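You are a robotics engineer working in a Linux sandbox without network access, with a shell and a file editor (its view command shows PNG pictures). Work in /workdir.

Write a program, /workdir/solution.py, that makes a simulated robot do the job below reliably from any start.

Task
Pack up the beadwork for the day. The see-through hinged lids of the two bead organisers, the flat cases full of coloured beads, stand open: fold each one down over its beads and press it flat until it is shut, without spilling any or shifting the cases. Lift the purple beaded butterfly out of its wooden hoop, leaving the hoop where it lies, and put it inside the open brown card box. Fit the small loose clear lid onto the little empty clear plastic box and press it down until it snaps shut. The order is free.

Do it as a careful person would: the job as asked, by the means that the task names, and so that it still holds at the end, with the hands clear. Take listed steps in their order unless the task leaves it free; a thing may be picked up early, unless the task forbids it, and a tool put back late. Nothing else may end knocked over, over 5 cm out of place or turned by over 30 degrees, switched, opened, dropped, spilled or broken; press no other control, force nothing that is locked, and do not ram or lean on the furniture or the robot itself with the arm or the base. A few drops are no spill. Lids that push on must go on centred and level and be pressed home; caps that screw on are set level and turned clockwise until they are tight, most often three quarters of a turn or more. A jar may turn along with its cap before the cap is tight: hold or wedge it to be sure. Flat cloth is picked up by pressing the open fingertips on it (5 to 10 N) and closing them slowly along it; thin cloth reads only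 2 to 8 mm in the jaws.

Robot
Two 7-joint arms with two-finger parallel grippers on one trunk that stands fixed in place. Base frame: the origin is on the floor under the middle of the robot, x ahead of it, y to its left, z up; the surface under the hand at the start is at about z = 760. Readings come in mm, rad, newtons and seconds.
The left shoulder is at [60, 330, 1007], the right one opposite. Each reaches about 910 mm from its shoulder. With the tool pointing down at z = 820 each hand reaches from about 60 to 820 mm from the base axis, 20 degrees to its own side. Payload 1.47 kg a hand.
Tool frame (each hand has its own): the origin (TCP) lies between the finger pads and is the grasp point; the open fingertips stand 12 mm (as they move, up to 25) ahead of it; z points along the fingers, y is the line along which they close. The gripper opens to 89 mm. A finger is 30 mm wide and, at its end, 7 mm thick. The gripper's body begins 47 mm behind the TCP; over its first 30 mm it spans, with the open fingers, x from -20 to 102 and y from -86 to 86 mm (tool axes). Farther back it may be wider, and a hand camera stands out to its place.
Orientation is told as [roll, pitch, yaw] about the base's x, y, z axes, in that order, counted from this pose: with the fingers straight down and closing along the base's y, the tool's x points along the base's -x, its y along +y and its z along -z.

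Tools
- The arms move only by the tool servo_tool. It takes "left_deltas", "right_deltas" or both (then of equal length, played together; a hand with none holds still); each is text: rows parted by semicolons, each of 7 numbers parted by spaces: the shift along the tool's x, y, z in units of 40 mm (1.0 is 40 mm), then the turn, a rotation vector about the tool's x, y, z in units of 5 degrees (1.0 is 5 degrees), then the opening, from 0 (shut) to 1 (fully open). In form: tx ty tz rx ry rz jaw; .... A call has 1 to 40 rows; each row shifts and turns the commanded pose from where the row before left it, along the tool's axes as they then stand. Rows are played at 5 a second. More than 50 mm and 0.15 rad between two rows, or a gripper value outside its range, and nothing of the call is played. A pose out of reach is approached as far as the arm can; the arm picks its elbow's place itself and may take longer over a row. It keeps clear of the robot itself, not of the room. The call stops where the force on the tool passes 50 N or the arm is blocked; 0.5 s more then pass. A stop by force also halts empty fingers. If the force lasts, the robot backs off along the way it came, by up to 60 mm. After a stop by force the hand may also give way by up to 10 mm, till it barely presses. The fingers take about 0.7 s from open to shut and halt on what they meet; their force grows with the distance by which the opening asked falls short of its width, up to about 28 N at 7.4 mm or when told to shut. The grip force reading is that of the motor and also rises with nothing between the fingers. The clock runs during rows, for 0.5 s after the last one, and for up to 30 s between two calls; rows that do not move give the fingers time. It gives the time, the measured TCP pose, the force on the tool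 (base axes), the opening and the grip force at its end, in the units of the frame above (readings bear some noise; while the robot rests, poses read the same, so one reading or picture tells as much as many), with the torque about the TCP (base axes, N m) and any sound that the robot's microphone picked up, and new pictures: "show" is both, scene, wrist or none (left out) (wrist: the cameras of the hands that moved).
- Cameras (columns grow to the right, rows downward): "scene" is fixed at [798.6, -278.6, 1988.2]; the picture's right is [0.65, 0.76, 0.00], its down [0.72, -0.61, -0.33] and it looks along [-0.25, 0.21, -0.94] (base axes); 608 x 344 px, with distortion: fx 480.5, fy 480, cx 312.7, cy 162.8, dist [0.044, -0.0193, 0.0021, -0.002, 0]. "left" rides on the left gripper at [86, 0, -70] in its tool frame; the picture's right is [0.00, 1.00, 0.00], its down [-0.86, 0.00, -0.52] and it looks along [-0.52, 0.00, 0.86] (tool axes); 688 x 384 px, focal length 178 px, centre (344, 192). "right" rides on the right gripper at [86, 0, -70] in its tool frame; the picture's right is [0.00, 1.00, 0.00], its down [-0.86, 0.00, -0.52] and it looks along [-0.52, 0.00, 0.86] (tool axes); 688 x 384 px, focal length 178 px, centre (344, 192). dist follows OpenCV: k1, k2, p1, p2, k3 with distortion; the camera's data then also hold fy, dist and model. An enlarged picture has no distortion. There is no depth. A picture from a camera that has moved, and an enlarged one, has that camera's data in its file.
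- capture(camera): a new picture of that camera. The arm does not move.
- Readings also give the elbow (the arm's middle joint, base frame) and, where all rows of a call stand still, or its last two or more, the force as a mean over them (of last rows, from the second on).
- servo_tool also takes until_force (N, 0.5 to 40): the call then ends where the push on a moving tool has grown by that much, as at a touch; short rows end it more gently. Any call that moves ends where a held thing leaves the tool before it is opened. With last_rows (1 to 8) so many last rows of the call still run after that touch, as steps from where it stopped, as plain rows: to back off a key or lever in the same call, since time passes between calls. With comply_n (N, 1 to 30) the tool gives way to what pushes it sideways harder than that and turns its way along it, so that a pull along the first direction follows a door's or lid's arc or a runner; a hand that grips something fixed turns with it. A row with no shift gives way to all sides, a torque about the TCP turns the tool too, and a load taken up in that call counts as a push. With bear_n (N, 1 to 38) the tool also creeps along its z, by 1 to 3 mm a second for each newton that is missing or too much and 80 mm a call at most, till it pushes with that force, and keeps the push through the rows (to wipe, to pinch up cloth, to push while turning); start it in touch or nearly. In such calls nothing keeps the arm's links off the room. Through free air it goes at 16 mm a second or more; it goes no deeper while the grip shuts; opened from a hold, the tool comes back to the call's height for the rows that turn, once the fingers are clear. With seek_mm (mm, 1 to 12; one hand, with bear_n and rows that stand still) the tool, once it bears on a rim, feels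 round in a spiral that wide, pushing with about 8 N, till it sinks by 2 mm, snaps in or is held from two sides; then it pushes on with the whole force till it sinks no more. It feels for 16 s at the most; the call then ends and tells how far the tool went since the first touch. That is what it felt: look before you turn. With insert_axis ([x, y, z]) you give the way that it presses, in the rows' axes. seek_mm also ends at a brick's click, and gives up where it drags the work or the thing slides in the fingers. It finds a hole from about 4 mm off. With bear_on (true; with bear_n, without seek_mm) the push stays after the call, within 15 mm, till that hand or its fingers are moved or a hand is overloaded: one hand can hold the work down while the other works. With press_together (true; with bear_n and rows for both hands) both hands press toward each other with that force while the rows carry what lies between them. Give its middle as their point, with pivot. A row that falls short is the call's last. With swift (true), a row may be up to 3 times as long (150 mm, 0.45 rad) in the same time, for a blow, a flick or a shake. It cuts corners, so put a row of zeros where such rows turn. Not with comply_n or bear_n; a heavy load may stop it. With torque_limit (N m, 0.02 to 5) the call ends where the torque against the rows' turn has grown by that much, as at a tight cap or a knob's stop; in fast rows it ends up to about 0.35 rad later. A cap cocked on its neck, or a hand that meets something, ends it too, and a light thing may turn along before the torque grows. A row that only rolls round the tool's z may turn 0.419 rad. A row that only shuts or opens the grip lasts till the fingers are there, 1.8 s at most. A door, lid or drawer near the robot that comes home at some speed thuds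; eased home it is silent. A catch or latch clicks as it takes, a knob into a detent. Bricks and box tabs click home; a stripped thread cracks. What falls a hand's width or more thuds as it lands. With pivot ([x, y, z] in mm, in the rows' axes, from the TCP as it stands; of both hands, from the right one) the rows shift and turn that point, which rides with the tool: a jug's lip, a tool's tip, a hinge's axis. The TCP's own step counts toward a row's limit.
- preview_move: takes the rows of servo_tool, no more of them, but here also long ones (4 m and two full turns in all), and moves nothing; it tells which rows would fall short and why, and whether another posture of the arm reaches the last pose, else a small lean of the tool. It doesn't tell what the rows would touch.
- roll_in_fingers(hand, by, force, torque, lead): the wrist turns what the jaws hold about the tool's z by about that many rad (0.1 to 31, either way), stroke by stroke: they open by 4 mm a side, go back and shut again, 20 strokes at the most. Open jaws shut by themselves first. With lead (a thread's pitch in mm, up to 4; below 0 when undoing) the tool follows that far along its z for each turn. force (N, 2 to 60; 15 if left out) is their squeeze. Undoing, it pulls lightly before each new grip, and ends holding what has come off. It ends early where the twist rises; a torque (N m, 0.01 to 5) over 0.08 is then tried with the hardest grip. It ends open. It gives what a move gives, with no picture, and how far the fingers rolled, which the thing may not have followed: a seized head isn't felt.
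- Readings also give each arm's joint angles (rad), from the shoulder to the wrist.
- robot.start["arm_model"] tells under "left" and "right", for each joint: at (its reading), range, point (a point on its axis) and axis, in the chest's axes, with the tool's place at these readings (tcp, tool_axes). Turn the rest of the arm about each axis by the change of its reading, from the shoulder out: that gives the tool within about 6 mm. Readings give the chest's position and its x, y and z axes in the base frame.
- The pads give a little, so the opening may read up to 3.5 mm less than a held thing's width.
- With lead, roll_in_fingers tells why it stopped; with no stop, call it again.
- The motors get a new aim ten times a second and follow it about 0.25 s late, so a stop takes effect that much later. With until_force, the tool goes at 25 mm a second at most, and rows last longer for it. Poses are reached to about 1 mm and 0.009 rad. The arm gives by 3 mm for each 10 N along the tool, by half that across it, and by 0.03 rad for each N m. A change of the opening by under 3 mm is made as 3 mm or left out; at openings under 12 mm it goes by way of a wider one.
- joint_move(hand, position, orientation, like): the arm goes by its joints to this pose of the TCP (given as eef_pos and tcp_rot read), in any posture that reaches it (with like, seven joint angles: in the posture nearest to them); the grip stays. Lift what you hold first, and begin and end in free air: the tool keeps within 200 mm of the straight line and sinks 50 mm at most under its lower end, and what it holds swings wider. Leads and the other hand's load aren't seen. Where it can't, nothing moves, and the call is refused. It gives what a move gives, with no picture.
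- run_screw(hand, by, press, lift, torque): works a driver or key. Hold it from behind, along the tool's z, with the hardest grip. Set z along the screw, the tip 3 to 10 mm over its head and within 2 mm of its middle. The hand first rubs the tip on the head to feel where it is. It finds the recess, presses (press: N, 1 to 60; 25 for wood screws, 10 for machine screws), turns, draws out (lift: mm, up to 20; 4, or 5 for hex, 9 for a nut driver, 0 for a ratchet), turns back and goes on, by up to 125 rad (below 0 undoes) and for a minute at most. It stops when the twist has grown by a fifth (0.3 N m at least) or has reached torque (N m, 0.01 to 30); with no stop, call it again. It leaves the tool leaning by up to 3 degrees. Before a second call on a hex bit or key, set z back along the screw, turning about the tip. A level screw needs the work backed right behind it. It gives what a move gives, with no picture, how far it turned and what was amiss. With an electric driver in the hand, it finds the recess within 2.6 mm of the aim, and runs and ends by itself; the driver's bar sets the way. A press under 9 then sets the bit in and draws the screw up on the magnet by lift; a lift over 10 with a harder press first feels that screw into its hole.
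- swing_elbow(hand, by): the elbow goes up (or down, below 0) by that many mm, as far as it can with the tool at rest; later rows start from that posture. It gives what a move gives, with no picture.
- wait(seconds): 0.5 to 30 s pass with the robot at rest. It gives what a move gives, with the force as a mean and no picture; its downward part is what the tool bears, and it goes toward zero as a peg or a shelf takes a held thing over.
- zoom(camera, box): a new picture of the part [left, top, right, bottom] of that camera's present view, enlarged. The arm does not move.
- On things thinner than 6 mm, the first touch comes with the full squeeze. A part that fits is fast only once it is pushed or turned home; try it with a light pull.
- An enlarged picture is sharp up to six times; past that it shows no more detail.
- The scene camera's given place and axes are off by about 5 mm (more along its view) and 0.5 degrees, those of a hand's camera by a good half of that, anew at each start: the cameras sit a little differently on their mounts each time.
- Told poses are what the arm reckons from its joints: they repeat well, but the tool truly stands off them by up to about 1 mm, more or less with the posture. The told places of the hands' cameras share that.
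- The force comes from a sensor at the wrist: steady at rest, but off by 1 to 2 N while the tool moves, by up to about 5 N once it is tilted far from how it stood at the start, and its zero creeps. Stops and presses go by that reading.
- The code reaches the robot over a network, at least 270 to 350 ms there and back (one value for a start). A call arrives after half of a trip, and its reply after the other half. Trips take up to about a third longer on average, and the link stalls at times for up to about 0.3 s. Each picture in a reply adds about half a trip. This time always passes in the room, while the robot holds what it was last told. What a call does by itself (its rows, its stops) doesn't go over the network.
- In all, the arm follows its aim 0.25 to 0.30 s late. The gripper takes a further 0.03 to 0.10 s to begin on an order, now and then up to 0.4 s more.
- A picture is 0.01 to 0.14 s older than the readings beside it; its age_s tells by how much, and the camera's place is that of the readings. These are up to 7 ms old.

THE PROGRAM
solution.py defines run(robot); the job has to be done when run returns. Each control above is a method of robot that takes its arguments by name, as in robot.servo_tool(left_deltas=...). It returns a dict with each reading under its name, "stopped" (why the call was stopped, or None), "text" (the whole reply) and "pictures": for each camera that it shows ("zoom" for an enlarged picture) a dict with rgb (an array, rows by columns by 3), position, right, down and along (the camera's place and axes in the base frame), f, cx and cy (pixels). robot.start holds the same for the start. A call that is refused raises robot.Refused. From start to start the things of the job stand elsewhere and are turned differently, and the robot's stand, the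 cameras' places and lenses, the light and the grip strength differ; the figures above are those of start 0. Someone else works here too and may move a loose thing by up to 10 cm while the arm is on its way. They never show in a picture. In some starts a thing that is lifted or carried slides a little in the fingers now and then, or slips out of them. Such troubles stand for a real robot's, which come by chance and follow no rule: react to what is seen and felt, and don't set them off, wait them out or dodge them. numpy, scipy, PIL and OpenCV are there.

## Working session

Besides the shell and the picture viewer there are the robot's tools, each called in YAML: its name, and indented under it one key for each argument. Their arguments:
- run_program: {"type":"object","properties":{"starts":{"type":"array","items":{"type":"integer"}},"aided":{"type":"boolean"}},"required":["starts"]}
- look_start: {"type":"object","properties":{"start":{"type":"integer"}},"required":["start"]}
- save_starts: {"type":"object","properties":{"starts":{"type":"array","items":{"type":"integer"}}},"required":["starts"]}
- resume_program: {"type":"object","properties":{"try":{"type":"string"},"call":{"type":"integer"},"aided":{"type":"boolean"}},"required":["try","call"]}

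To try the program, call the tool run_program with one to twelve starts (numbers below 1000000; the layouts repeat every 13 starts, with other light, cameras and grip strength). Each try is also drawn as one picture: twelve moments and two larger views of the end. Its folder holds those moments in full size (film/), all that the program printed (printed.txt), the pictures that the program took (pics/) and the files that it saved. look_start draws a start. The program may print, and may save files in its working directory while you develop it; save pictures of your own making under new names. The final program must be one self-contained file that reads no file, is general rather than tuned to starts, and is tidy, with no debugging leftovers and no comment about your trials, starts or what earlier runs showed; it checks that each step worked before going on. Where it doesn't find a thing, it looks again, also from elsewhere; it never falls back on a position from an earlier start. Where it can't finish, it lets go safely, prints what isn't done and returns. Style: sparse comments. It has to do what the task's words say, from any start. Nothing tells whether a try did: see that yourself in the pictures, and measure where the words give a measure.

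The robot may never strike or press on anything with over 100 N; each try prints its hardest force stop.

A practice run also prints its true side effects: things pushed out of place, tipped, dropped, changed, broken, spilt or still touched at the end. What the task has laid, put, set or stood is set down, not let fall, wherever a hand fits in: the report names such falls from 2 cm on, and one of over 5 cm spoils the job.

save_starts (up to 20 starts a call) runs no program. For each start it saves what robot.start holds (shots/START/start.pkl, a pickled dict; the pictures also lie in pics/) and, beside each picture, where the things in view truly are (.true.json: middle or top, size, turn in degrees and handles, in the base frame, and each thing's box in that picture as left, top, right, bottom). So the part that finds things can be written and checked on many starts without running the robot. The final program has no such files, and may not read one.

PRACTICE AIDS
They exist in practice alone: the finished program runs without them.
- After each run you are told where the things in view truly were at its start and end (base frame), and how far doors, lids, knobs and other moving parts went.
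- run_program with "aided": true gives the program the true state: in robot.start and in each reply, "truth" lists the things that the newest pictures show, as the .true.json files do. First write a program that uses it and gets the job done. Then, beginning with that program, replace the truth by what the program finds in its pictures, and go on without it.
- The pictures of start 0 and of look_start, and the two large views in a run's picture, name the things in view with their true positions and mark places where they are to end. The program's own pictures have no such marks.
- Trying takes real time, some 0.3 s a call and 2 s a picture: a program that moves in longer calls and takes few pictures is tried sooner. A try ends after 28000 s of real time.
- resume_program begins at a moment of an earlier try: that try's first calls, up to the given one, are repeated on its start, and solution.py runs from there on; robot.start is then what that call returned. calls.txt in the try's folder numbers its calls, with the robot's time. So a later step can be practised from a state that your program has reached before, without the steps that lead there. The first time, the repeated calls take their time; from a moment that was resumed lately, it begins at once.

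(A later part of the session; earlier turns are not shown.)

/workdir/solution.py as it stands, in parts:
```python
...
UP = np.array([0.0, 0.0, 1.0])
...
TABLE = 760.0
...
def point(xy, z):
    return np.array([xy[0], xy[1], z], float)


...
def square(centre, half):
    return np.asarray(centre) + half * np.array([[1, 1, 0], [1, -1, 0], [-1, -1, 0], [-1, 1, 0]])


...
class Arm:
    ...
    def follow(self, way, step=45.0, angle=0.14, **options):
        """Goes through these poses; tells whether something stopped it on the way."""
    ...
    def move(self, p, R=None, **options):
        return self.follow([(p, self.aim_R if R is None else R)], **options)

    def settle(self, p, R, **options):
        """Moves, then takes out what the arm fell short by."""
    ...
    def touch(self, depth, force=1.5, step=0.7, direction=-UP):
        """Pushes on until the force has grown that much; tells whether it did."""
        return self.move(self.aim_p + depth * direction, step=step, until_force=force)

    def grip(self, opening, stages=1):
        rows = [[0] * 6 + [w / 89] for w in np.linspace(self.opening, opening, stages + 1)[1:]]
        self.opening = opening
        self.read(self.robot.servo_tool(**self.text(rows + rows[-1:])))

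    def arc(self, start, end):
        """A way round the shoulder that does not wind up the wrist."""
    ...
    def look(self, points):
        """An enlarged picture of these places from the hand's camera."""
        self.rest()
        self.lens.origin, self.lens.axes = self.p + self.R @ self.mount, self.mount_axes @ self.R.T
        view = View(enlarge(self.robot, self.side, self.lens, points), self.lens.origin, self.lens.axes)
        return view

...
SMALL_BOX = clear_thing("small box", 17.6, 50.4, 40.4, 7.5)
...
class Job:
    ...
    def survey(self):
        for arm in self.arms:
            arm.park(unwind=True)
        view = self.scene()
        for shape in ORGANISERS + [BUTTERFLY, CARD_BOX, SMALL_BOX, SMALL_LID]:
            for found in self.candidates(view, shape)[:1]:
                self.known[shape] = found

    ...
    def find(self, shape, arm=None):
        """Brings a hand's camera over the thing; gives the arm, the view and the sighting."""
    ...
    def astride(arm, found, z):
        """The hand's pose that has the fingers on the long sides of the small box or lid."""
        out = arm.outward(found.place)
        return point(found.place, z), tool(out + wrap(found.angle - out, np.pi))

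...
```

View /workdir/dev/t.png

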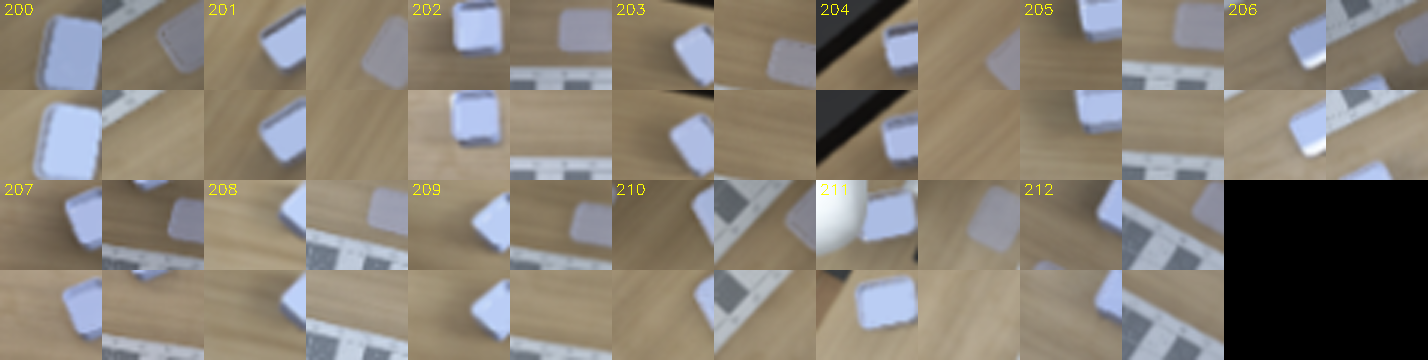

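run_program:
  starts: [3001,3002,3003,3004,3005,3006,3007,3008,3009,3010,3011,3012]

```text
start 3001: the program ran to its end; ended at 358 s after 173 calls; force stops 0; side effects: none; picture: runs/054_start3001/film.png
truly, at the start (base frame, mm): cut bead organiser lid middle [709.0, -163.0, 831.0], turned to 91.0 degrees (shut 0.0, open 180.0); seed bead organiser lid middle [676.0, 139.0, 846.0], turned to 91.0 degrees (shut 0.0, open 180.0); beaded felt butterfly middle [828.0, -35.0, 777.0], turned -90.0 degrees; brown gift box top [309.0, 129.0, 761.0], turned -158.0 degrees; small findings box middle [447.0, -126.0, 769.0], turned 90.0 degrees; small findings box lid middle [480.0, -210.0, 763.0], turned -90.0 degrees; brown gift box middle [309.0, 129.0, 777.0], turned -158.0 degrees; tailor's chalk middle [612.0, -344.0, 763.0], turned -55.0 degrees; cut bead organiser middle [748.0, -122.0, 775.0], turned 137.0 degrees
truly, at the end (base frame, mm): cut bead organiser lid middle [747.0, -123.0, 786.0], turned to -0.0 degrees (shut 0.0, open 180.0); seed bead organiser lid middle [729.0, 90.0, 786.0], turned to -0.0 degrees (shut 0.0, open 180.0); beaded felt butterfly middle [314.0, 123.0, 764.0], turned -22.0 degrees; brown gift box top [309.0, 129.0, 761.0], turned -158.0 degrees; small findings box middle [449.0, -127.0, 769.0], turned 89.0 degrees; order card middle [295.0, -675.0, 760.0], turned -93.0 degrees; lilac floss skein middle [356.0, 724.0, 768.0], turned -101.0 degrees; rubber stamp middle [305.0, -790.0, 799.0], turned -10.0 degrees; brown gift box lid middle [420.0, -680.0, 767.0], turned -90.0 degrees
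truly, parts that move: cut bead organiser lid turns from 0 (shut) to 180 (open) degrees: 91 at the start, -0 to 91 on the way, -0 at the end; seed bead organiser lid turns from 0 (shut) to 180 (open) degrees: 91 at the start, -0 to 91 on the way, -0 at the end; iron heat dial turns from 0 (shut) to 270 (open) degrees: 0 at the start, 0 to 0 on the way, 0 at the end; embroidery hoop thumbscrew turns from 0 (shut) to 1440 (open) degrees: -0 at the start, -0 to -0 on the way, 0 at the end; lint roller drum turns from 0 (shut) to 360 (open) degrees: -0 at the start, -0 to -0 on the way, -0 at the end
All done.

start 3002: the program ran to its end; ended at 331 s after 166 calls; force stops 0; side effects: none; picture: runs/054_start3002/film.png
truly, at the start (base frame, mm): cut bead organiser lid middle [659.0, -113.0, 831.0], turned to 91.0 degrees (shut 0.0, open 180.0); seed bead organiser lid middle [626.0, 189.0, 846.0], turned to 91.0 degrees (shut 0.0, open 180.0); beaded felt butterfly middle [778.0, 15.0, 777.0], turned -90.0 degrees; brown gift box top [285.0, 175.0, 761.0], turned -151.0 degrees; small findings box middle [377.0, -219.0, 769.0], turned 34.0 degrees; brown gift box middle [285.0, 175.0, 777.0], turned -151.0 degrees; small findings box lid middle [430.0, -160.0, 763.0], turned -90.0 degrees; tailor's chalk middle [562.0, -293.0, 763.0], turned -55.0 degrees
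truly, at the end (base frame, mm): cut bead organiser lid middle [697.0, -73.0, 786.0], turned to -0.0 degrees (shut 0.0, open 180.0); seed bead organiser lid middle [679.0, 140.0, 786.0], turned to -0.0 degrees (shut 0.0, open 180.0); beaded felt butterfly middle [291.0, 168.0, 764.0], turned -17.0 degrees; brown gift box top [285.0, 175.0, 761.0], turned -151.0 degrees; small findings box middle [377.0, -221.0, 769.0], turned 34.0 degrees; spray bottle trigger middle [348.0, -747.0, 935.0], turned to -0.0 degrees (shut 0.0, open 20.0); spray bottle middle [385.0, -747.0, 870.0], turned 0.0 degrees; order card middle [245.0, -625.0, 760.0], turned -93.0 degrees; brown gift box lid middle [370.0, -630.0, 767.0], turned -90.0 degrees; rubber stamp middle [255.0, -740.0, 799.0], turned -10.0 degrees; lilac floss skein middle [306.0, 774.0, 768.0], turned -101.0 degrees; coral floss skein middle [495.0, 512.0, 767.0], turned -92.0 degrees; ink pad middle [249.0, -832.0, 766.0], turned -90.0 degrees; ink pad lid middle [323.0, -832.0, 762.0], turned to 180.0 degrees (shut 0.0, open 180.0); teal floss skein middle [519.0, 510.0, 767.0], turned -89.0 degrees
truly, parts that move: cut bead organiser lid turns from 0 (shut) to 180 (open) degrees: 91 at the start, -0 to 91 on the way, -0 at the end; seed bead organiser lid turns from 0 (shut) to 180 (open) degrees: 91 at the start, -0 to 91 on the way, -0 at the end; spray bottle trigger turns from 0 (shut) to 20 (open) degrees: -0 at the start, -0 to -0 on the way, -0 at the end; ink pad lid turns from 0 (shut) to 180 (open) degrees: 180 at the start, 180 to 180 on the way, 180 at the end; iron heat dial turns from 0 (shut) to 270 (open) degrees: 0 at the start, 0 to 0 on the way, 0 at the end; bead spinner power button slides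 from 0 (shut) to 2 (open) mm: -0 at the start, -0 to -0 on the way, -0 at the end; embroidery hoop thumbscrew turns from 0 (shut) to 1440 (open) degrees: -0 at the start, -0 to -0 on the way, 0 at the end; light box power button slides from 0 (shut) to 2 (open) mm: -0 at the start, -0 to -0 on the way, -0 at the end
All done.

start 3003: the program ran to its end; ended at 350 s after 170 calls; force stops 0; side effects: none; picture: runs/054_start3003/film.png
truly, at the start (base frame, mm): cut bead organiser lid middle [709.0, -113.0, 831.0], turned to 91.0 degrees (shut 0.0, open 180.0); seed bead organiser lid middle [676.0, 189.0, 846.0], turned to 91.0 degrees (shut 0.0, open 180.0); beaded felt butterfly middle [828.0, 15.0, 777.0], turned -90.0 degrees; brown gift box top [312.0, 259.0, 761.0], turned 69.0 degrees; small findings box middle [306.0, 87.0, 769.0], turned 149.0 degrees; small findings box lid middle [480.0, -160.0, 763.0], turned -90.0 degrees; brown gift box middle [312.0, 259.0, 777.0], turned 69.0 degrees; tailor's chalk middle [612.0, -294.0, 763.0], turned -55.0 degrees; seed bead organiser middle [729.0, 140.0, 775.0], turned 47.0 degrees; black felt sheet middle [724.0, 52.0, 764.0], turned -90.0 degrees
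truly, at the end (base frame, mm): cut bead organiser lid middle [747.0, -73.0, 786.0], turned to -0.0 degrees (shut 0.0, open 180.0); seed bead organiser lid middle [729.0, 140.0, 786.0], turned to -0.0 degrees (shut 0.0, open 180.0); beaded felt butterfly middle [322.0, 258.0, 764.0], turned 18.0 degrees; brown gift box top [313.0, 259.0, 761.0], turned 69.0 degrees; small findings box middle [309.0, 89.0, 769.0], turned 149.0 degrees; order card middle [295.0, -625.0, 760.0], turned -93.0 degrees; rubber stamp middle [305.0, -740.0, 799.0], turned -10.0 degrees; spray bottle middle [435.0, -747.0, 870.0], turned 0.0 degrees; brown gift box lid middle [420.0, -630.0, 767.0], turned -90.0 degrees; lilac floss skein middle [356.0, 774.0, 768.0], turned -101.0 degrees; ink pad middle [299.0, -832.0, 766.0], turned -90.0 degrees
truly, parts that move: cut bead organiser lid turns from 0 (shut) to 180 (open) degrees: 91 at the start, -0 to 91 on the way, -0 at the end; seed bead organiser lid turns from 0 (shut) to 180 (open) degrees: 91 at the start, -0 to 91 on the way, -0 at the end; iron heat dial turns from 0 (shut) to 270 (open) degrees: 0 at the start, 0 to 0 on the way, 0 at the end; embroidery hoop thumbscrew turns from 0 (shut) to 1440 (open) degrees: -0 at the start, -0 to -0 on the way, 0 at the end; light box power button slides from 0 (shut) to 2 (open) mm: -0 at the start, -0 to -0 on the way, -0 at the end
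All done.

start 3004: the program ran to its end; ended at 322 s after 158 calls; force stops 0; side effects: none; picture: runs/054_start3004/film.png
truly, at the start (base frame, mm): cut bead organiser lid middle [659.0, -113.0, 831.0], turned to 91.0 degrees (shut 0.0, open 180.0); seed bead organiser lid middle [626.0, 189.0, 846.0], turned to 91.0 degrees (shut 0.0, open 180.0); beaded felt butterfly middle [778.0, 15.0, 777.0], turned -90.0 degrees; brown gift box top [302.0, 291.0, 761.0], turned -11.0 degrees; small findings box middle [335.0, -69.0, 769.0], turned -35.0 degrees; small findings box lid middle [430.0, -160.0, 763.0], turned -90.0 degrees; tailor's chalk middle [562.0, -294.0, 763.0], turned -55.0 degrees; brown gift box middle [302.0, 291.0, 777.0], turned -11.0 degrees; cut bead organiser middle [698.0, -72.0, 775.0], turned 137.0 degrees
truly, at the end (base frame, mm): cut bead organiser lid middle [698.0, -73.0, 786.0], turned to -0.0 degrees (shut 0.0, open 180.0); seed bead organiser lid middle [679.0, 140.0, 786.0], turned to -0.0 degrees (shut 0.0, open 180.0); beaded felt butterfly middle [300.0, 310.0, 764.0], turned 121.0 degrees; brown gift box top [301.0, 294.0, 761.0], turned -11.0 degrees; small findings box middle [333.0, -70.0, 769.0], turned -36.0 degrees; spray bottle trigger middle [348.0, -747.0, 935.0], turned to -0.0 degrees (shut 0.0, open 20.0); spray bottle middle [385.0, -747.0, 870.0], turned 0.0 degrees; order card middle [245.0, -625.0, 760.0], turned -93.0 degrees; brown gift box lid middle [370.0, -630.0, 767.0], turned -90.0 degrees; rubber stamp middle [255.0, -740.0, 799.0], turned -10.0 degrees; lilac floss skein middle [306.0, 774.0, 768.0], turned -101.0 degrees; coral floss skein middle [495.0, 512.0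, 767.0], turned -92.0 degrees; ink pad middle [249.0, -832.0, 766.0], turned -90.0 degrees; ink pad lid middle [323.0, -832.0, 762.0], turned to 180.0 degrees (shut 0.0, open 180.0); teal floss skein middle [519.0, 510.0, 767.0], turned -89.0 degrees
truly, parts that move: cut bead organiser lid turns from 0 (shut) to 180 (open) degrees: 91 at the start, -0 to 91 on the way, -0 at the end; seed bead organiser lid turns from 0 (shut) to 180 (open) degrees: 91 at the start, -0 to 91 on the way, -0 at the end; spray bottle trigger turns from 0 (shut) to 20 (open) degrees: -0 at the start, -0 to -0 on the way, -0 at the end; ink pad lid turns from 0 (shut) to 180 (open) degrees: 180 at the start, 180 to 180 on the way, 180 at the end; iron heat dial turns from 0 (shut) to 270 (open) degrees: 0 at the start, 0 to 0 on the way, 0 at the end; bead spinner power button slides from 0 (shut) to 2 (open) mm: -0 at the start, -0 to -0 on the way, -0 at the end; embroidery hoop thumbscrew turns from 0 (shut) to 1440 (open) degrees: -0 at the start, -0 to -0 on the way, 0 at the end
All done.

start 3005: the program ran to its end; ended at 412 s after 209 calls; force stops 0; side effects: none; picture: runs/054_start3005/film.png
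truly, at the start (base frame, mm): cut bead organiser lid middle [659.0, -63.0, 831.0], turned to 91.0 degrees (shut 0.0, open 180.0); seed bead organiser lid middle [626.0, 239.0, 846.0], turned to 91.0 degrees (shut 0.0, open 180.0); beaded felt butterfly middle [778.0, 65.0, 777.0], turned -90.0 degrees; brown gift box top [377.0, 292.0, 761.0], turned -80.0 degrees; small findings box middle [336.0, -181.0, 769.0], turned -19.0 degrees; small findings box lid middle [430.0, -110.0, 763.0], turned -90.0 degrees; brown gift box middle [377.0, 292.0, 777.0], turned -80.0 degrees; tailor's chalk middle [562.0, -244.0, 763.0], turned -55.0 degrees
truly, at the end (base frame, mm): cut bead organiser lid middle [697.0, -23.0, 786.0], turned to -0.0 degrees (shut 0.0, open 180.0); seed bead organiser lid middle [679.0, 190.0, 786.0], turned to -0.0 degrees (shut 0.0, open 180.0); beaded felt butterfly middle [379.0, 292.0, 764.0], turned 3.0 degrees; brown gift box top [377.0, 292.0, 761.0], turned -80.0 degrees; small findings box middle [334.0, -183.0, 769.0], turned -19.0 degrees; spray bottle trigger middle [348.0, -697.0, 935.0], turned to -0.0 degrees (shut 0.0, open 20.0); spray bottle middle [385.0, -697.0, 870.0], turned 0.0 degrees; rubber stamp middle [255.0, -690.0, 799.0], turned -10.0 degrees; order card middle [245.0, -575.0, 760.0], turned -93.0 degrees; brown gift box lid middle [370.0, -580.0, 767.0], turned -90.0 degrees; ink pad middle [249.0, -782.0, 766.0], turned -90.0 degrees; ink pad lid middle [323.0, -782.0, 762.0], turned to 180.0 degrees (shut 0.0, open 180.0); coral floss skein middle [495.0, 562.0, 767.0], turned -92.0 degrees; lilac floss skein middle [306.0, 824.0, 768.0], turned -101.0 degrees; teal floss skein middle [519.0, 560.0, 767.0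], turned -89.0 degrees
truly, parts that move: cut bead organiser lid turns from 0 (shut) to 180 (open) degrees: 91 at the start, -0 to 91 on the way, -0 at the end; seed bead organiser lid turns from 0 (shut) to 180 (open) degrees: 91 at the start, -0 to 91 on the way, -0 at the end; spray bottle trigger turns from 0 (shut) to 20 (open) degrees: -0 at the start, -0 to -0 on the way, -0 at the end; ink pad lid turns from 0 (shut) to 180 (open) degrees: 180 at the start, 180 to 180 on the way, 180 at the end; iron heat dial turns from 0 (shut) to 270 (open) degrees: 0 at the start, 0 to 0 on the way, 0 at the end; hand vacuum power button slides from 0 (shut) to 2 (open) mm: -0 at the start, -0 to -0 on the way, -0 at the end; bead spinner power button slides from 0 (shut) to 2 (open) mm: -0 at the start, -0 to -0 on the way, -0 at the end; spinner turntable turns from 0 (shut) to 360 (open) degrees: 0 at the start, 0 to 0 on the way, 0 at the end
Trying to put the butterfly in the card box: the fingers missed the butterfly.
All done.

start 3006: the program ran to its end; ended at 360 s after 179 calls; force stops 0; side effects: none; picture: runs/054_start3006/film.png
truly, at the start (base frame, mm): cut bead organiser lid middle [709.0, -163.0, 831.0], turned to 91.0 degrees (shut 0.0, open 180.0); seed bead organiser lid middle [676.0, 139.0, 846.0], turned to 91.0 degrees (shut 0.0, open 180.0); beaded felt butterfly middle [828.0, -35.0, 777.0], turned -90.0 degrees; brown gift box top [408.0, 25.0, 761.0], turned 169.0 degrees; small findings box middle [288.0, -244.0, 769.0], turned 39.0 degrees; small findings box lid middle [480.0, -210.0, 763.0], turned -90.0 degrees; tailor's chalk middle [612.0, -344.0, 763.0], turned -55.0 degrees; brown gift box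 middle [408.0, 25.0, 777.0], turned 169.0 degrees; cut bead organiser middle [748.0, -122.0, 775.0], turned 137.0 degrees; wool pressing mat middle [760.0, -500.0, 766.0], turned -90.0 degrees; linen square middle [765.0, -504.0, 773.0], its own corners [[659.0, -404.0, 773.0], [661.0, -598.0, 773.0], [858.0, -598.0, 776.0], [856.0, -403.0, 773.0]], 100% lying open
truly, at the end (base frame, mm): cut bead organiser lid middle [747.0, -123.0, 786.0], turned to -0.0 degrees (shut 0.0, open 180.0); seed bead organiser lid middle [729.0, 90.0, 786.0], turned to -0.0 degrees (shut 0.0, open 180.0); beaded felt butterfly middle [413.0, 33.0, 764.0], turned -109.0 degrees; brown gift box top [410.0, 28.0, 761.0], turned 169.0 degrees; small findings box middle [288.0, -241.0, 769.0], turned 39.0 degrees; spray bottle trigger middle [398.0, -797.0, 935.0], turned to -0.0 degrees (shut 0.0, open 20.0); order card middle [295.0, -675.0, 760.0], turned -93.0 degrees; lilac floss skein middle [356.0, 724.0, 768.0], turned -101.0 degrees; rubber stamp middle [305.0, -790.0, 799.0], turned -10.0 degrees; brown gift box lid middle [420.0, -680.0, 767.0], turned -90.0 degrees; spray bottle middle [435.0, -797.0, 870.0], turned 0.0 degrees
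truly, parts that move: cut bead organiser lid turns from 0 (shut) to 180 (open) degrees: 91 at the start, -0 to 91 on the way, -0 at the end; seed bead organiser lid turns from 0 (shut) to 180 (open) degrees: 91 at the start, -0 to 91 on the way, -0 at the end; spray bottle trigger turns from 0 (shut) to 20 (open) degrees: -0 at the start, -0 to -0 on the way, -0 at the end; iron heat dial turns from 0 (shut) to 270 (open) degrees: 0 at the start, 0 to 0 on the way, 0 at the end; embroidery hoop thumbscrew turns from 0 (shut) to 1440 (open) degrees: -0 at the start, -0 to -0 on the way, 0 at the end; light box power button slides from 0 (shut) to 2 (open) mm: -0 at the start, -0 to -0 on the way, -0 at the end; small hoop thumbscrew turns from 0 (shut) to 1440 (open) degrees: 0 at the start, 0 to 0 on the way, 0 at the end
All done.

start 3007: the program ran to its end; ended at 328 s after 160 calls; force stops 0; side effects: none; picture: runs/054_start3007/film.png
truly, at the start (base frame, mm): cut bead organiser lid middle [659.0, -113.0, 831.0], turned to 91.0 degrees (shut 0.0, open 180.0); seed bead organiser lid middle [626.0, 189.0, 846.0], turned to 91.0 degrees (shut 0.0, open 180.0); beaded felt butterfly middle [778.0, 15.0, 777.0], turned -90.0 degrees; brown gift box top [272.0, 135.0, 761.0], turned 109.0 degrees; small findings box middle [329.0, -144.0, 769.0], turned -176.0 degrees; small findings box lid middle [430.0, -160.0, 763.0], turned -90.0 degrees; tailor's chalk middle [562.0, -294.0, 763.0], turned -55.0 degrees; brown gift box middle [272.0, 135.0, 777.0], turned 109.0 degrees; cut bead organiser middle [698.0, -72.0, 775.0], turned 137.0 degrees
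truly, at the end (base frame, mm): cut bead organiser lid middle [697.0, -73.0, 786.0], turned to -0.0 degrees (shut 0.0, open 180.0); seed bead organiser lid middle [679.0, 140.0, 786.0], turned to -0.0 degrees (shut 0.0, open 180.0); beaded felt butterfly middle [279.0, 131.0, 764.0], turned -170.0 degrees; brown gift box top [272.0, 135.0, 761.0], turned 109.0 degrees; small findings box middle [327.0, -147.0, 769.0], turned -176.0 degrees; spray bottle trigger middle [348.0, -747.0, 935.0], turned to -0.0 degrees (shut 0.0, open 20.0); spray bottle middle [385.0, -747.0, 870.0], turned 0.0 degrees; order card middle [245.0, -625.0, 760.0], turned -93.0 degrees; rubber stamp middle [255.0, -740.0, 799.0], turned -10.0 degrees; brown gift box lid middle [370.0, -630.0, 767.0], turned -90.0 degrees; lilac floss skein middle [306.0, 774.0, 768.0], turned -101.0 degrees; coral floss skein middle [495.0, 512.0, 767.0], turned -92.0 degrees; ink pad middle [249.0, -832.0, 766.0], turned -90.0 degrees; ink pad lid middle [323.0, -832.0, 762.0], turned to 180.0 degrees (shut 0.0, open 180.0); teal floss skein middle [519.0, 510.0, 767.0], turned -89.0 degrees
truly, parts that move: cut bead organiser lid turns from 0 (shut) to 180 (open) degrees: 91 at the start, -0 to 91 on the way, -0 at the end; seed bead organiser lid turns from 0 (shut) to 180 (open) degrees: 91 at the start, -0 to 91 on the way, -0 at the end; spray bottle trigger turns from 0 (shut) to 20 (open) degrees: -0 at the start, -0 to -0 on the way, -0 at the end; ink pad lid turns from 0 (shut) to 180 (open) degrees: 180 at the start, 180 to 180 on the way, 180 at the end; iron heat dial turns from 0 (shut) to 270 (open) degrees: 0 at the start, 0 to 0 on the way, 0 at the end; bead spinner power button slides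 from 0 (shut) to 2 (open) mm: -0 at the start, -0 to -0 on the way, -0 at the end; embroidery hoop thumbscrew turns from 0 (shut) to 1440 (open) degrees: -0 at the start, -0 to -0 on the way, 0 at the end; light box power button slides from 0 (shut) to 2 (open) mm: -0 at the start, -0 to -0 on the way, -0 at the end
All done.

start 3008: the program ran to its end; ended at 442 s after 225 calls; force stops 0; side effects: none; picture: runs/054_start3008/film.png
truly, at the start (base frame, mm): cut bead organiser lid middle [659.0, -113.0, 831.0], turned to 91.0 degrees (shut 0.0, open 180.0); seed bead organiser lid middle [626.0, 189.0, 846.0], turned to 91.0 degrees (shut 0.0, open 180.0); beaded felt butterfly middle [778.0, 15.0, 777.0], turned -90.0 degrees; brown gift box top [288.0, -65.0, 761.0], turned 66.0 degrees; small findings box middle [378.0, 173.0, 769.0], turned 138.0 degrees; small findings box lid middle [430.0, -160.0, 763.0], turned -90.0 degrees; brown gift box middle [288.0, -65.0, 777.0], turned 66.0 degrees; tailor's chalk middle [562.0, -294.0, 763.0], turned -55.0 degrees; seed bead organiser middle [679.0, 140.0, 775.0], turned 47.0 degrees; black felt sheet middle [674.0, 52.0, 764.0], turned -90.0 degrees; coral floss skein middle [495.0, 512.0, 767.0], turned -92.0 degrees; teal floss skein middle [519.0, 510.0, 767.0], turned -89.0 degrees; yellow floss skein middle [543.0, 508.0, 767.0], turned -90.0 degrees; floss tray middle [545.0, 510.0, 771.0], turned -90.0 degrees
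truly, at the end (base frame, mm): cut bead organiser lid middle [697.0, -73.0, 786.0], turned to -0.0 degrees (shut 0.0, open 180.0); seed bead organiser lid middle [679.0, 140.0, 786.0], turned to -0.0 degrees (shut 0.0, open 180.0); beaded felt butterfly middle [287.0, -63.0, 764.0], turned -29.0 degrees; brown gift box top [288.0, -65.0, 761.0], turned 66.0 degrees; small findings box middle [380.0, 172.0, 769.0], turned 139.0 degrees; spray bottle middle [385.0, -747.0, 870.0], turned 0.0 degrees; order card middle [245.0, -625.0, 760.0], turned -93.0 degrees; brown gift box lid middle [370.0, -630.0, 767.0], turned -90.0 degrees; rubber stamp middle [255.0, -740.0, 799.0], turned -10.0 degrees; lilac floss skein middle [306.0, 774.0, 768.0], turned -101.0 degrees; coral floss skein middle [495.0, 512.0, 767.0], turned -92.0 degrees; ink pad middle [249.0, -832.0, 766.0], turned -90.0 degrees; teal floss skein middle [519.0, 510.0, 767.0], turned -89.0 degrees; ink pad lid middle [323.0, -832.0, 762.0], turned to 180.0 degrees (shut 0.0, open 180.0)
truly, parts that move: cut bead organiser lid turns from 0 (shut) to 180 (open) degrees: 91 at the start, -0 to 91 on the way, -0 at the end; seed bead organiser lid turns from 0 (shut) to 180 (open) degrees: 91 at the start, -0 to 91 on the way, -0 at the end; ink pad lid turns from 0 (shut) to 180 (open) degrees: 180 at the start, 180 to 180 on the way, 180 at the end; iron heat dial turns from 0 (shut) to 270 (open) degrees: 0 at the start, 0 to 0 on the way, 0 at the end; bead spinner power button slides from 0 (shut) to 2 (open) mm: -0 at the start, -0 to -0 on the way, -0 at the end; embroidery hoop thumbscrew turns from 0 (shut) to 1440 (open) degrees: -0 at the start, -0 to -0 on the way, 0 at the end
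Trying to snap the small lid on: the small lid slipped out.
Trying to put the butterfly in the card box: the butterfly slipped out.
All done.

start 3009: the program ran to its end; ended at 355 s after 169 calls; force stops 0; side effects: none; picture: runs/054_start3009/film.png
truly, at the start (base frame, mm): cut bead organiser lid middle [659.0, -113.0, 831.0], turned to 91.0 degrees (shut 0.0, open 180.0); seed bead organiser lid middle [626.0, 189.0, 846.0], turned to 91.0 degrees (shut 0.0, open 180.0); beaded felt butterfly middle [778.0, 15.0, 777.0], turned -90.0 degrees; brown gift box top [344.0, 301.0, 761.0], turned 30.0 degrees; small findings box middle [343.0, 26.0, 769.0], turned 66.0 degrees; spray bottle trigger middle [348.0, -747.0, 935.0], turned to -0.0 degrees (shut 0.0, open 20.0); spray bottle middle [385.0, -747.0, 870.0], turned 0.0 degrees; iron heat dial middle [665.0, -670.0, 844.0], turned to 0.0 degrees (shut 0.0, open 270.0); brown gift box lid middle [370.0, -630.0, 767.0], turned -90.0 degrees; brown gift box middle [344.0, 301.0, 777.0], turned 30.0 degrees; iron middle [650.0, -670.0, 841.0], turned 0.0 degrees; rubber stamp middle [255.0, -740.0, 799.0], turned -10.0 degrees; hand vacuum middle [614.0, -832.0, 836.0], turned 0.0 degrees; silicone iron rest middle [650.0, -670.0, 762.0], turned -90.0 degrees; ink pad lid middle [323.0, -832.0, 762.0], turned to 180.0 degrees (shut 0.0, open 180.0); order card middle [245.0, -625.0, 760.0], turned -93.0 degrees
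truly, at the end (base frame, mm): cut bead organiser lid middle [697.0, -73.0, 786.0], turned to -0.0 degrees (shut 0.0, open 180.0); seed bead organiser lid middle [679.0, 140.0, 786.0], turned to -0.0 degrees (shut 0.0, open 180.0); beaded felt butterfly middle [334.0, 309.0, 764.0], turned 163.0 degrees; brown gift box top [344.0, 301.0, 761.0], turned 30.0 degrees; small findings box middle [345.0, 23.0, 769.0], turned 65.0 degrees; spray bottle middle [385.0, -747.0, 870.0], turned 0.0 degrees; order card middle [245.0, -625.0, 760.0], turned -93.0 degrees; brown gift box lid middle [370.0, -630.0, 767.0], turned -90.0 degrees; rubber stamp middle [255.0, -740.0, 799.0], turned -10.0 degrees; lilac floss skein middle [306.0, 774.0, 768.0], turned -101.0 degrees; coral floss skein middle [495.0, 512.0, 767.0], turned -92.0 degrees; ink pad middle [249.0, -832.0, 766.0], turned -90.0 degrees; ink pad lid middle [323.0, -832.0, 762.0], turned to 180.0 degrees (shut 0.0, open 180.0); teal floss skein middle [519.0, 510.0, 767.0], turned -89.0 degrees
truly, parts that move: cut bead organiser lid turns from 0 (shut) to 180 (open) degrees: 91 at the start, -0 to 91 on the way, -0 at the end; seed bead organiser lid turns from 0 (shut) to 180 (open) degrees: 91 at the start, -0 to 91 on the way, -0 at the end; spray bottle trigger turns from 0 (shut) to 20 (open) degrees: -0 at the start, -0 to -0 on the way, -0 at the end; iron heat dial turns from 0 (shut) to 270 (open) degrees: 0 at the start, 0 to 0 on the way, 0 at the end; ink pad lid turns from 0 (shut) to 180 (open) degrees: 180 at the start, 180 to 180 on the way, 180 at the end; bead spinner power button slides from 0 (shut) to 2 (open) mm: -0 at the start, -0 to -0 on the way, -0 at the end; embroidery hoop thumbscrew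 turns from 0 (shut) to 1440 (open) degrees: -0 at the start, -0 to -0 on the way, 0 at the end
All done.

start 3010: the program ran to its end; ended at 336 s after 171 calls; force stops 0; side effects: none; picture: runs/054_start3010/film.png
truly, at the start (base frame, mm): cut bead organiser lid middle [659.0, -63.0, 831.0], turned to 91.0 degrees (shut 0.0, open 180.0); seed bead organiser lid middle [626.0, 239.0, 846.0], turned to 91.0 degrees (shut 0.0, open 180.0); beaded felt butterfly middle [778.0, 65.0, 777.0], turned -90.0 degrees; brown gift box top [315.0, 328.0, 761.0], turned -166.0 degrees; small findings box middle [345.0, -226.0, 769.0], turned -172.0 degrees; small findings box lid middle [430.0, -110.0, 763.0], turned -90.0 degrees; brown gift box middle [315.0, 328.0, 777.0], turned -166.0 degrees; tailor's chalk middle [562.0, -244.0, 763.0], turned -55.0 degrees; seed bead organiser middle [679.0, 190.0, 775.0], turned 47.0 degrees; cut bead organiser middle [698.0, -22.0, 775.0], turned 137.0 degrees; black felt sheet middle [674.0, 102.0, 764.0], turned -90.0 degrees; coral floss skein middle [495.0, 562.0, 767.0], turned -92.0 degrees; teal floss skein middle [519.0, 560.0, 767.0], turned -89.0 degrees; yellow floss skein middle [543.0, 558.0, 767.0], turned -90.0 degrees; grid mat middle [708.0, 100.0, 761.0], turned -90.0 degrees
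truly, at the end (base frame, mm): cut bead organiser lid middle [697.0, -23.0, 786.0], turned to -0.0 degrees (shut 0.0, open 180.0); seed bead organiser lid middle [679.0, 190.0, 786.0], turned to -0.0 degrees (shut 0.0, open 180.0); beaded felt butterfly middle [311.0, 333.0, 764.0], turned 149.0 degrees; brown gift box top [316.0, 327.0, 761.0], turned -166.0 degrees; small findings box middle [344.0, -228.0, 769.0], turned -172.0 degrees; spray bottle trigger middle [348.0, -697.0, 935.0], turned to -0.0 degrees (shut 0.0, open 20.0); spray bottle middle [385.0, -697.0, 870.0], turned 0.0 degrees; rubber stamp middle [255.0, -690.0, 799.0], turned -10.0 degrees; order card middle [245.0, -575.0, 760.0], turned -93.0 degrees; brown gift box lid middle [370.0, -580.0, 767.0], turned -90.0 degrees; ink pad middle [249.0, -782.0, 766.0], turned -90.0 degrees; ink pad lid middle [323.0, -782.0, 762.0], turned to 180.0 degrees (shut 0.0, open 180.0); coral floss skein middle [495.0, 562.0, 767.0], turned -92.0 degrees; lilac floss skein middle [306.0, 824.0, 768.0], turned -101.0 degrees; brown gift box middle [316.0, 327.0, 777.0], turned -166.0 degrees; teal floss skein middle [519.0, 560.0, 767.0], turned -89.0 degrees
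truly, parts that move: cut bead organiser lid turns from 0 (shut) to 180 (open) degrees: 91 at the start, -0 to 91 on the way, -0 at the end; seed bead organiser lid turns from 0 (shut) to 180 (open) degrees: 91 at the start, -0 to 91 on the way, -0 at the end; ink pad lid turns from 0 (shut) to 180 (open) degrees: 180 at the start, 180 to 180 on the way, 180 at the end; iron heat dial turns from 0 (shut) to 270 (open) degrees: 0 at the start, 0 to 0 on the way, 0 at the end; hand vacuum power button slides from 0 (shut) to 2 (open) mm: -0 at the start, -0 to -0 on the way, -0 at the end; bead spinner power button slides from 0 (shut) to 2 (open) mm: -0 at the start, -0 to -0 on the way, -0 at the end; embroidery hoop thumbscrew turns from 0 (shut) to 1440 (open) degrees: -0 at the start, -0 to -0 on the way, 0 at the end; light box power button slides from 0 (shut) to 2 (open) mm: -0 at the start, -0 to -0 on the way, -0 at the end
All done.

start 3011: the program ran to its end; ended at 332 s after 168 calls; force stops 0; side effects: none; picture: runs/054_start3011/film.png
truly, at the start (base frame, mm): cut bead organiser lid middle [659.0, -63.0, 831.0], turned to 91.0 degrees (shut 0.0, open 180.0); seed bead organiser lid middle [626.0, 239.0, 846.0], turned to 91.0 degrees (shut 0.0, open 180.0); beaded felt butterfly middle [778.0, 65.0, 777.0], turned -90.0 degrees; brown gift box top [363.0, 282.0, 761.0], turned -126.0 degrees; small findings box middle [246.0, -23.0, 769.0], turned 45.0 degrees; brown gift box middle [363.0, 282.0, 777.0], turned -126.0 degrees; small findings box lid middle [430.0, -110.0, 763.0], turned -90.0 degrees; seed bead organiser middle [679.0, 190.0, 775.0], turned 47.0 degrees; coral floss skein middle [495.0, 562.0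, 767.0], turned -92.0 degrees
truly, at the end (base frame, mm): cut bead organiser lid middle [697.0, -23.0, 786.0], turned to -0.0 degrees (shut 0.0, open 180.0); seed bead organiser lid middle [679.0, 190.0, 786.0], turned to -0.0 degrees (shut 0.0, open 180.0); beaded felt butterfly middle [368.0, 280.0, 764.0], turned 9.0 degrees; brown gift box top [360.0, 282.0, 761.0], turned -126.0 degrees; small findings box middle [246.0, -24.0, 769.0], turned 45.0 degrees; spray bottle trigger middle [348.0, -697.0, 935.0], turned to -0.0 degrees (shut 0.0, open 20.0); spray bottle middle [385.0, -697.0, 870.0], turned 0.0 degrees; rubber stamp middle [255.0, -690.0, 799.0], turned -10.0 degrees; order card middle [245.0, -575.0, 760.0], turned -93.0 degrees; brown gift box lid middle [370.0, -580.0, 767.0], turned -90.0 degrees; ink pad middle [249.0, -782.0, 766.0], turned -90.0 degrees; ink pad lid middle [323.0, -782.0, 762.0], turned to 180.0 degrees (shut 0.0, open 180.0); coral floss skein middle [495.0, 562.0, 767.0], turned -92.0 degrees; lilac floss skein middle [306.0, 824.0, 768.0], turned -101.0 degrees; teal floss skein middle [519.0, 560.0, 767.0], turned -89.0 degrees
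truly, parts that move: cut bead organiser lid turns from 0 (shut) to 180 (open) degrees: 91 at the start, -0 to 91 on the way, -0 at the end; seed bead organiser lid turns from 0 (shut) to 180 (open) degrees: 91 at the start, -0 to 91 on the way, -0 at the end; spray bottle trigger turns from 0 (shut) to 20 (open) degrees: -0 at the start, -0 to -0 on the way, -0 at the end; ink pad lid turns from 0 (shut) to 180 (open) degrees: 180 at the start, 180 to 180 on the way, 180 at the end; iron heat dial turns from 0 (shut) to 270 (open) degrees: 0 at the start, 0 to 0 on the way, 0 at the end; hand vacuum power button slides from 0 (shut) to 2 (open) mm: -0 at the start, -0 to -0 on the way, -0 at the end; embroidery hoop thumbscrew turns from 0 (shut) to 1440 (open) degrees: -0 at the start, -0 to -0 on the way, 0 at the end
All done.

start 3012: the program ran to its end; ended at 339 s after 168 calls; force stops 0; side effects: none; picture: runs/054_start3012/film.png
truly, at the start (base frame, mm): cut bead organiser lid middle [659.0, -113.0, 831.0], turned to 91.0 degrees (shut 0.0, open 180.0); seed bead organiser lid middle [626.0, 189.0, 846.0], turned to 91.0 degrees (shut 0.0, open 180.0); beaded felt butterfly middle [778.0, 15.0, 777.0], turned -90.0 degrees; brown gift box top [306.0, 295.0, 761.0], turned 177.0 degrees; small findings box middle [234.0, -58.0, 769.0], turned 59.0 degrees; spray bottle trigger middle [348.0, -747.0, 935.0], turned to -0.0 degrees (shut 0.0, open 20.0); brown gift box middle [306.0, 295.0, 777.0], turned 177.0 degrees; spray bottle middle [385.0, -747.0, 870.0], turned 0.0 degrees; brown gift box lid middle [370.0, -630.0, 767.0], turned -90.0 degrees; rubber stamp middle [255.0, -740.0, 799.0], turned -10.0 degrees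; order card middle [245.0, -625.0, 760.0], turned -93.0 degrees; seed bead organiser middle [679.0, 140.0, 775.0], turned 47.0 degrees; iron heat dial middle [665.0, -670.0, 844.0], turned to 0.0 degrees (shut 0.0, open 270.0); coral floss skein middle [495.0, 512.0, 767.0], turned -92.0 degrees; teal floss skein middle [519.0, 510.0, 767.0], turned -89.0 degrees; yellow floss skein middle [543.0, 508.0, 767.0], turned -90.0 degrees
truly, at the end (base frame, mm): cut bead organiser lid middle [697.0, -73.0, 786.0], turned to -0.0 degrees (shut 0.0, open 180.0); seed bead organiser lid middle [679.0, 140.0, 786.0], turned to -0.0 degrees (shut 0.0, open 180.0); beaded felt butterfly middle [305.0, 302.0, 764.0], turned 132.0 degrees; brown gift box top [306.0, 294.0, 761.0], turned 177.0 degrees; small findings box middle [235.0, -60.0, 769.0], turned 59.0 degrees; spray bottle middle [385.0, -747.0, 870.0], turned 0.0 degrees; order card middle [245.0, -625.0, 760.0], turned -93.0 degrees; brown gift box lid middle [370.0, -630.0, 767.0], turned -90.0 degrees; rubber stamp middle [255.0, -740.0, 799.0], turned -10.0 degrees; lilac floss skein middle [306.0, 774.0, 768.0], turned -101.0 degrees; coral floss skein middle [495.0, 512.0, 767.0], turned -92.0 degrees; ink pad middle [249.0, -832.0, 766.0], turned -90.0 degrees; ink pad lid middle [323.0, -832.0, 762.0], turned to 180.0 degrees (shut 0.0, open 180.0); teal floss skein middle [519.0, 510.0, 767.0], turned -89.0 degrees
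truly, parts that move: cut bead organiser lid turns from 0 (shut) to 180 (open) degrees: 91 at the start, -0 to 91 on the way, -0 at the end; seed bead organiser lid turns from 0 (shut) to 180 (open) degrees: 91 at the start, -0 to 91 on the way, -0 at the end; spray bottle trigger turns from 0 (shut) to 20 (open) degrees: -0 at the start, -0 to -0 on the way, -0 at the end; iron heat dial turns from 0 (shut) to 270 (open) degrees: 0 at the start, 0 to 0 on the way, 0 at the end; ink pad lid turns from 0 (shut) to 180 (open) degrees: 180 at the start, 180 to 180 on the way, 180 at the end; bead spinner power button slides from 0 (shut) to 2 (open) mm: -0 at the start, -0 to -0 on the way, -0 at the end; embroidery hoop thumbscrew turns from 0 (shut) to 1440 (open) degrees: -0 at the start, -0 to -0 on the way, 0 at the end
All done.
```

```bash
cd /workdir && cmp solution.py dev/final_v1.py && tail -1 runs/054_start3008/calls.txt && tail -1 runs/054_start3012/calls.txt && cp dev/final_v1.py solution.py && cat >> solution.py <<'E'


def run(robot):
    st = robot.start
    st.setdefault("pictures", {})
    for side in ("left", "right"):
        st["pictures"][side] = robot.capture(camera=side)["pictures"][side]
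    if "arm_model" not in st:
        st["arm_model"] = {s: {"point": [[60, 330 * k, 0]]} for s, k in (("left", 1), ("right", -1))}
    job = Job(robot)
    job.survey()
    arm, view, box = job.find(SMALL_BOX)
    cv2.imwrite("check_a.png", view.rgb[..., ::-1])
    arm.opening = 56
    p, R = job.astride(arm, box, TABLE + 39.5)
    arm.follow(arm.arc((arm.aim_p, arm.aim_R), (p + 40 * UP, R)))
    arm.settle(p, R, step=8)
    arm.grip(34, 3)
    print("grip width", arm.width, "fingertips above table", arm.p[2] - 23.8 - TABLE)
    arm.move(arm.aim_p + 40 * UP, step=5)
    print("lifted", arm.holding, arm.width)
    other = [a for a in job.arms if a is not arm][0]
    cv2.imwrite("check_b.png", arm.look(square(point(box.place, TABLE + 35), 70)).rgb[..., ::-1])
    arm.touch(50, 2, 1.5)
    print("touched down at", arm.p[2] - p[2])
    arm.grip(56, 3)
    arm.move(arm.aim_p + 60 * UP)
E
```

```text
225 441.4 s servo_tool
168 339.1 s servo_tool
```

resume_program:
  try: "054_start3008"
  call: 225

```text
start 3008: the program ran to its end; ended at 494 s after 31 calls; force stops 0; side effects: none; picture: runs/055_start3008/film.png
truly, at the start (base frame, mm): cut bead organiser lid middle [659.0, -113.0, 831.0], turned to 91.0 degrees (shut 0.0, open 180.0); seed bead organiser lid middle [626.0, 189.0, 846.0], turned to 91.0 degrees (shut 0.0, open 180.0); beaded felt butterfly middle [778.0, 15.0, 777.0], turned -90.0 degrees; brown gift box top [288.0, -65.0, 761.0], turned 66.0 degrees; small findings box middle [378.0, 173.0, 769.0], turned 138.0 degrees; small findings box lid middle [430.0, -160.0, 763.0], turned -90.0 degrees; brown gift box middle [288.0, -65.0, 777.0], turned 66.0 degrees; tailor's chalk middle [562.0, -294.0, 763.0], turned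 -55.0 degrees; seed bead organiser middle [679.0, 140.0, 775.0], turned 47.0 degrees; black felt sheet middle [674.0, 52.0, 764.0], turned -90.0 degrees; coral floss skein middle [495.0, 512.0, 767.0], turned -92.0 degrees; teal floss skein middle [519.0, 510.0, 767.0], turned -89.0 degrees; yellow floss skein middle [543.0, 508.0, 767.0], turned -90.0 degrees; floss tray middle [545.0, 510.0, 771.0], turned -90.0 degrees
truly, at the end (base frame, mm): cut bead organiser lid middle [697.0, -73.0, 786.0], turned to -0.0 degrees (shut 0.0, open 180.0); seed bead organiser lid middle [679.0, 140.0, 786.0], turned to -0.0 degrees (shut 0.0, open 180.0); beaded felt butterfly middle [287.0, -63.0, 764.0], turned -29.0 degrees; brown gift box top [288.0, -65.0, 761.0], turned 66.0 degrees; small findings box middle [379.0, 172.0, 769.0], turned 138.0 degrees; small findings box lid middle [379.0, 172.0, 777.0], turned -42.0 degrees; spray bottle trigger middle [348.0, -747.0, 935.0], turned to -0.0 degrees (shut 0.0, open 20.0); brown gift box middle [288.0, -65.0, 777.0], turned 66.0 degrees; seed bead organiser middle [679.0, 140.0, 775.0], turned 47.0 degrees; black felt sheet middle [674.0, 52.0, 764.0], turned -90.0 degrees; spray bottle middle [385.0, -747.0, 870.0], turned 0.0 degrees; order card middle [245.0, -625.0, 760.0], turned -93.0 degrees; grid mat middle [708.0, 50.0, 761.0], turned -90.0 degrees; brown gift box lid middle [370.0, -630.0, 767.0], turned -90.0 degrees; rubber stamp middle [255.0, -740.0, 799.0], turned -10.0 degrees; coral floss skein middle [495.0, 512.0, 767.0], turned -92.0 degrees
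truly, parts that move: cut bead organiser lid turns from 0 (shut) to 180 (open) degrees: 91 at the start, -0 to 91 on the way, -0 at the end; seed bead organiser lid turns from 0 (shut) to 180 (open) degrees: 91 at the start, -0 to 91 on the way, -0 at the end; ink pad lid turns from 0 (shut) to 180 (open) degrees: 180 at the start, 180 to 180 on the way, 180 at the end; iron heat dial turns from 0 (shut) to 270 (open) degrees: 0 at the start, 0 to 0 on the way, 0 at the end; bead spinner power button slides from 0 (shut) to 2 (open) mm: -0 at the start, -0 to -0 on the way, -0 at the end; spray bottle trigger turns from 0 (shut) to 20 (open) degrees: -0 at the start, -0 to -0 on the way, -0 at the end
grip width 43.3 fingertips above table 15.600000000000023
lifted False 43.3
touched down at -0.20000000000004547
```

resume_program:
  try: "054_start3012"
  call: 168

```text
start 3012: the program ran to its end; ended at 392 s after 30 calls; force stops 0; side effects: none; picture: runs/056_start3012/film.png
truly, at the start (base frame, mm): cut bead organiser lid middle [659.0, -113.0, 831.0], turned to 91.0 degrees (shut 0.0, open 180.0); seed bead organiser lid middle [626.0, 189.0, 846.0], turned to 91.0 degrees (shut 0.0, open 180.0); beaded felt butterfly middle [778.0, 15.0, 777.0], turned -90.0 degrees; brown gift box top [306.0, 295.0, 761.0], turned 177.0 degrees; small findings box middle [234.0, -58.0, 769.0], turned 59.0 degrees; spray bottle trigger middle [348.0, -747.0, 935.0], turned to -0.0 degrees (shut 0.0, open 20.0); brown gift box middle [306.0, 295.0, 777.0], turned 177.0 degrees; spray bottle middle [385.0, -747.0, 870.0], turned 0.0 degrees; brown gift box lid middle [370.0, -630.0, 767.0], turned -90.0 degrees; rubber stamp middle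 [255.0, -740.0, 799.0], turned -10.0 degrees; order card middle [245.0, -625.0, 760.0], turned -93.0 degrees; seed bead organiser middle [679.0, 140.0, 775.0], turned 47.0 degrees; iron heat dial middle [665.0, -670.0, 844.0], turned to 0.0 degrees (shut 0.0, open 270.0); coral floss skein middle [495.0, 512.0, 767.0], turned -92.0 degrees; teal floss skein middle [519.0, 510.0, 767.0], turned -89.0 degrees; yellow floss skein middle [543.0, 508.0, 767.0], turned -90.0 degrees
truly, at the end (base frame, mm): cut bead organiser lid middle [697.0, -73.0, 786.0], turned to -0.0 degrees (shut 0.0, open 180.0); seed bead organiser lid middle [679.0, 140.0, 786.0], turned to -0.0 degrees (shut 0.0, open 180.0); beaded felt butterfly middle [305.0, 302.0, 764.0], turned 132.0 degrees; brown gift box top [306.0, 294.0, 761.0], turned 177.0 degrees; small findings box middle [235.0, -60.0, 769.0], turned 58.0 degrees; small findings box lid middle [235.0, -60.0, 777.0], turned -122.0 degrees; brown gift box middle [306.0, 294.0, 777.0], turned 177.0 degrees; lilac floss skein middle [306.0, 774.0, 768.0], turned -101.0 degrees; tailor's chalk middle [562.0, -294.0, 763.0], turned -55.0 degrees; coral floss skein middle [495.0, 512.0, 767.0], turned -92.0 degrees; teal floss skein middle [519.0, 510.0, 767.0], turned -89.0 degrees
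truly, parts that move: cut bead organiser lid turns from 0 (shut) to 180 (open) degrees: 91 at the start, -0 to 91 on the way, -0 at the end; seed bead organiser lid turns from 0 (shut) to 180 (open) degrees: 91 at the start, -0 to 91 on the way, -0 at the end; spray bottle trigger turns from 0 (shut) to 20 (open) degrees: -0 at the start, -0 to -0 on the way, -0 at the end; iron heat dial turns from 0 (shut) to 270 (open) degrees: 0 at the start, 0 to 0 on the way, 0 at the end; ink pad lid turns from 0 (shut) to 180 (open) degrees: 180 at the start, 180 to 180 on the way, 180 at the end; bead spinner power button slides from 0 (shut) to 2 (open) mm: -0 at the start, -0 to -0 on the way, -0 at the end
grip width 43.2 fingertips above table 16.700000000000045
lifted True 43.2
touched down at 0.7999999999999545
```

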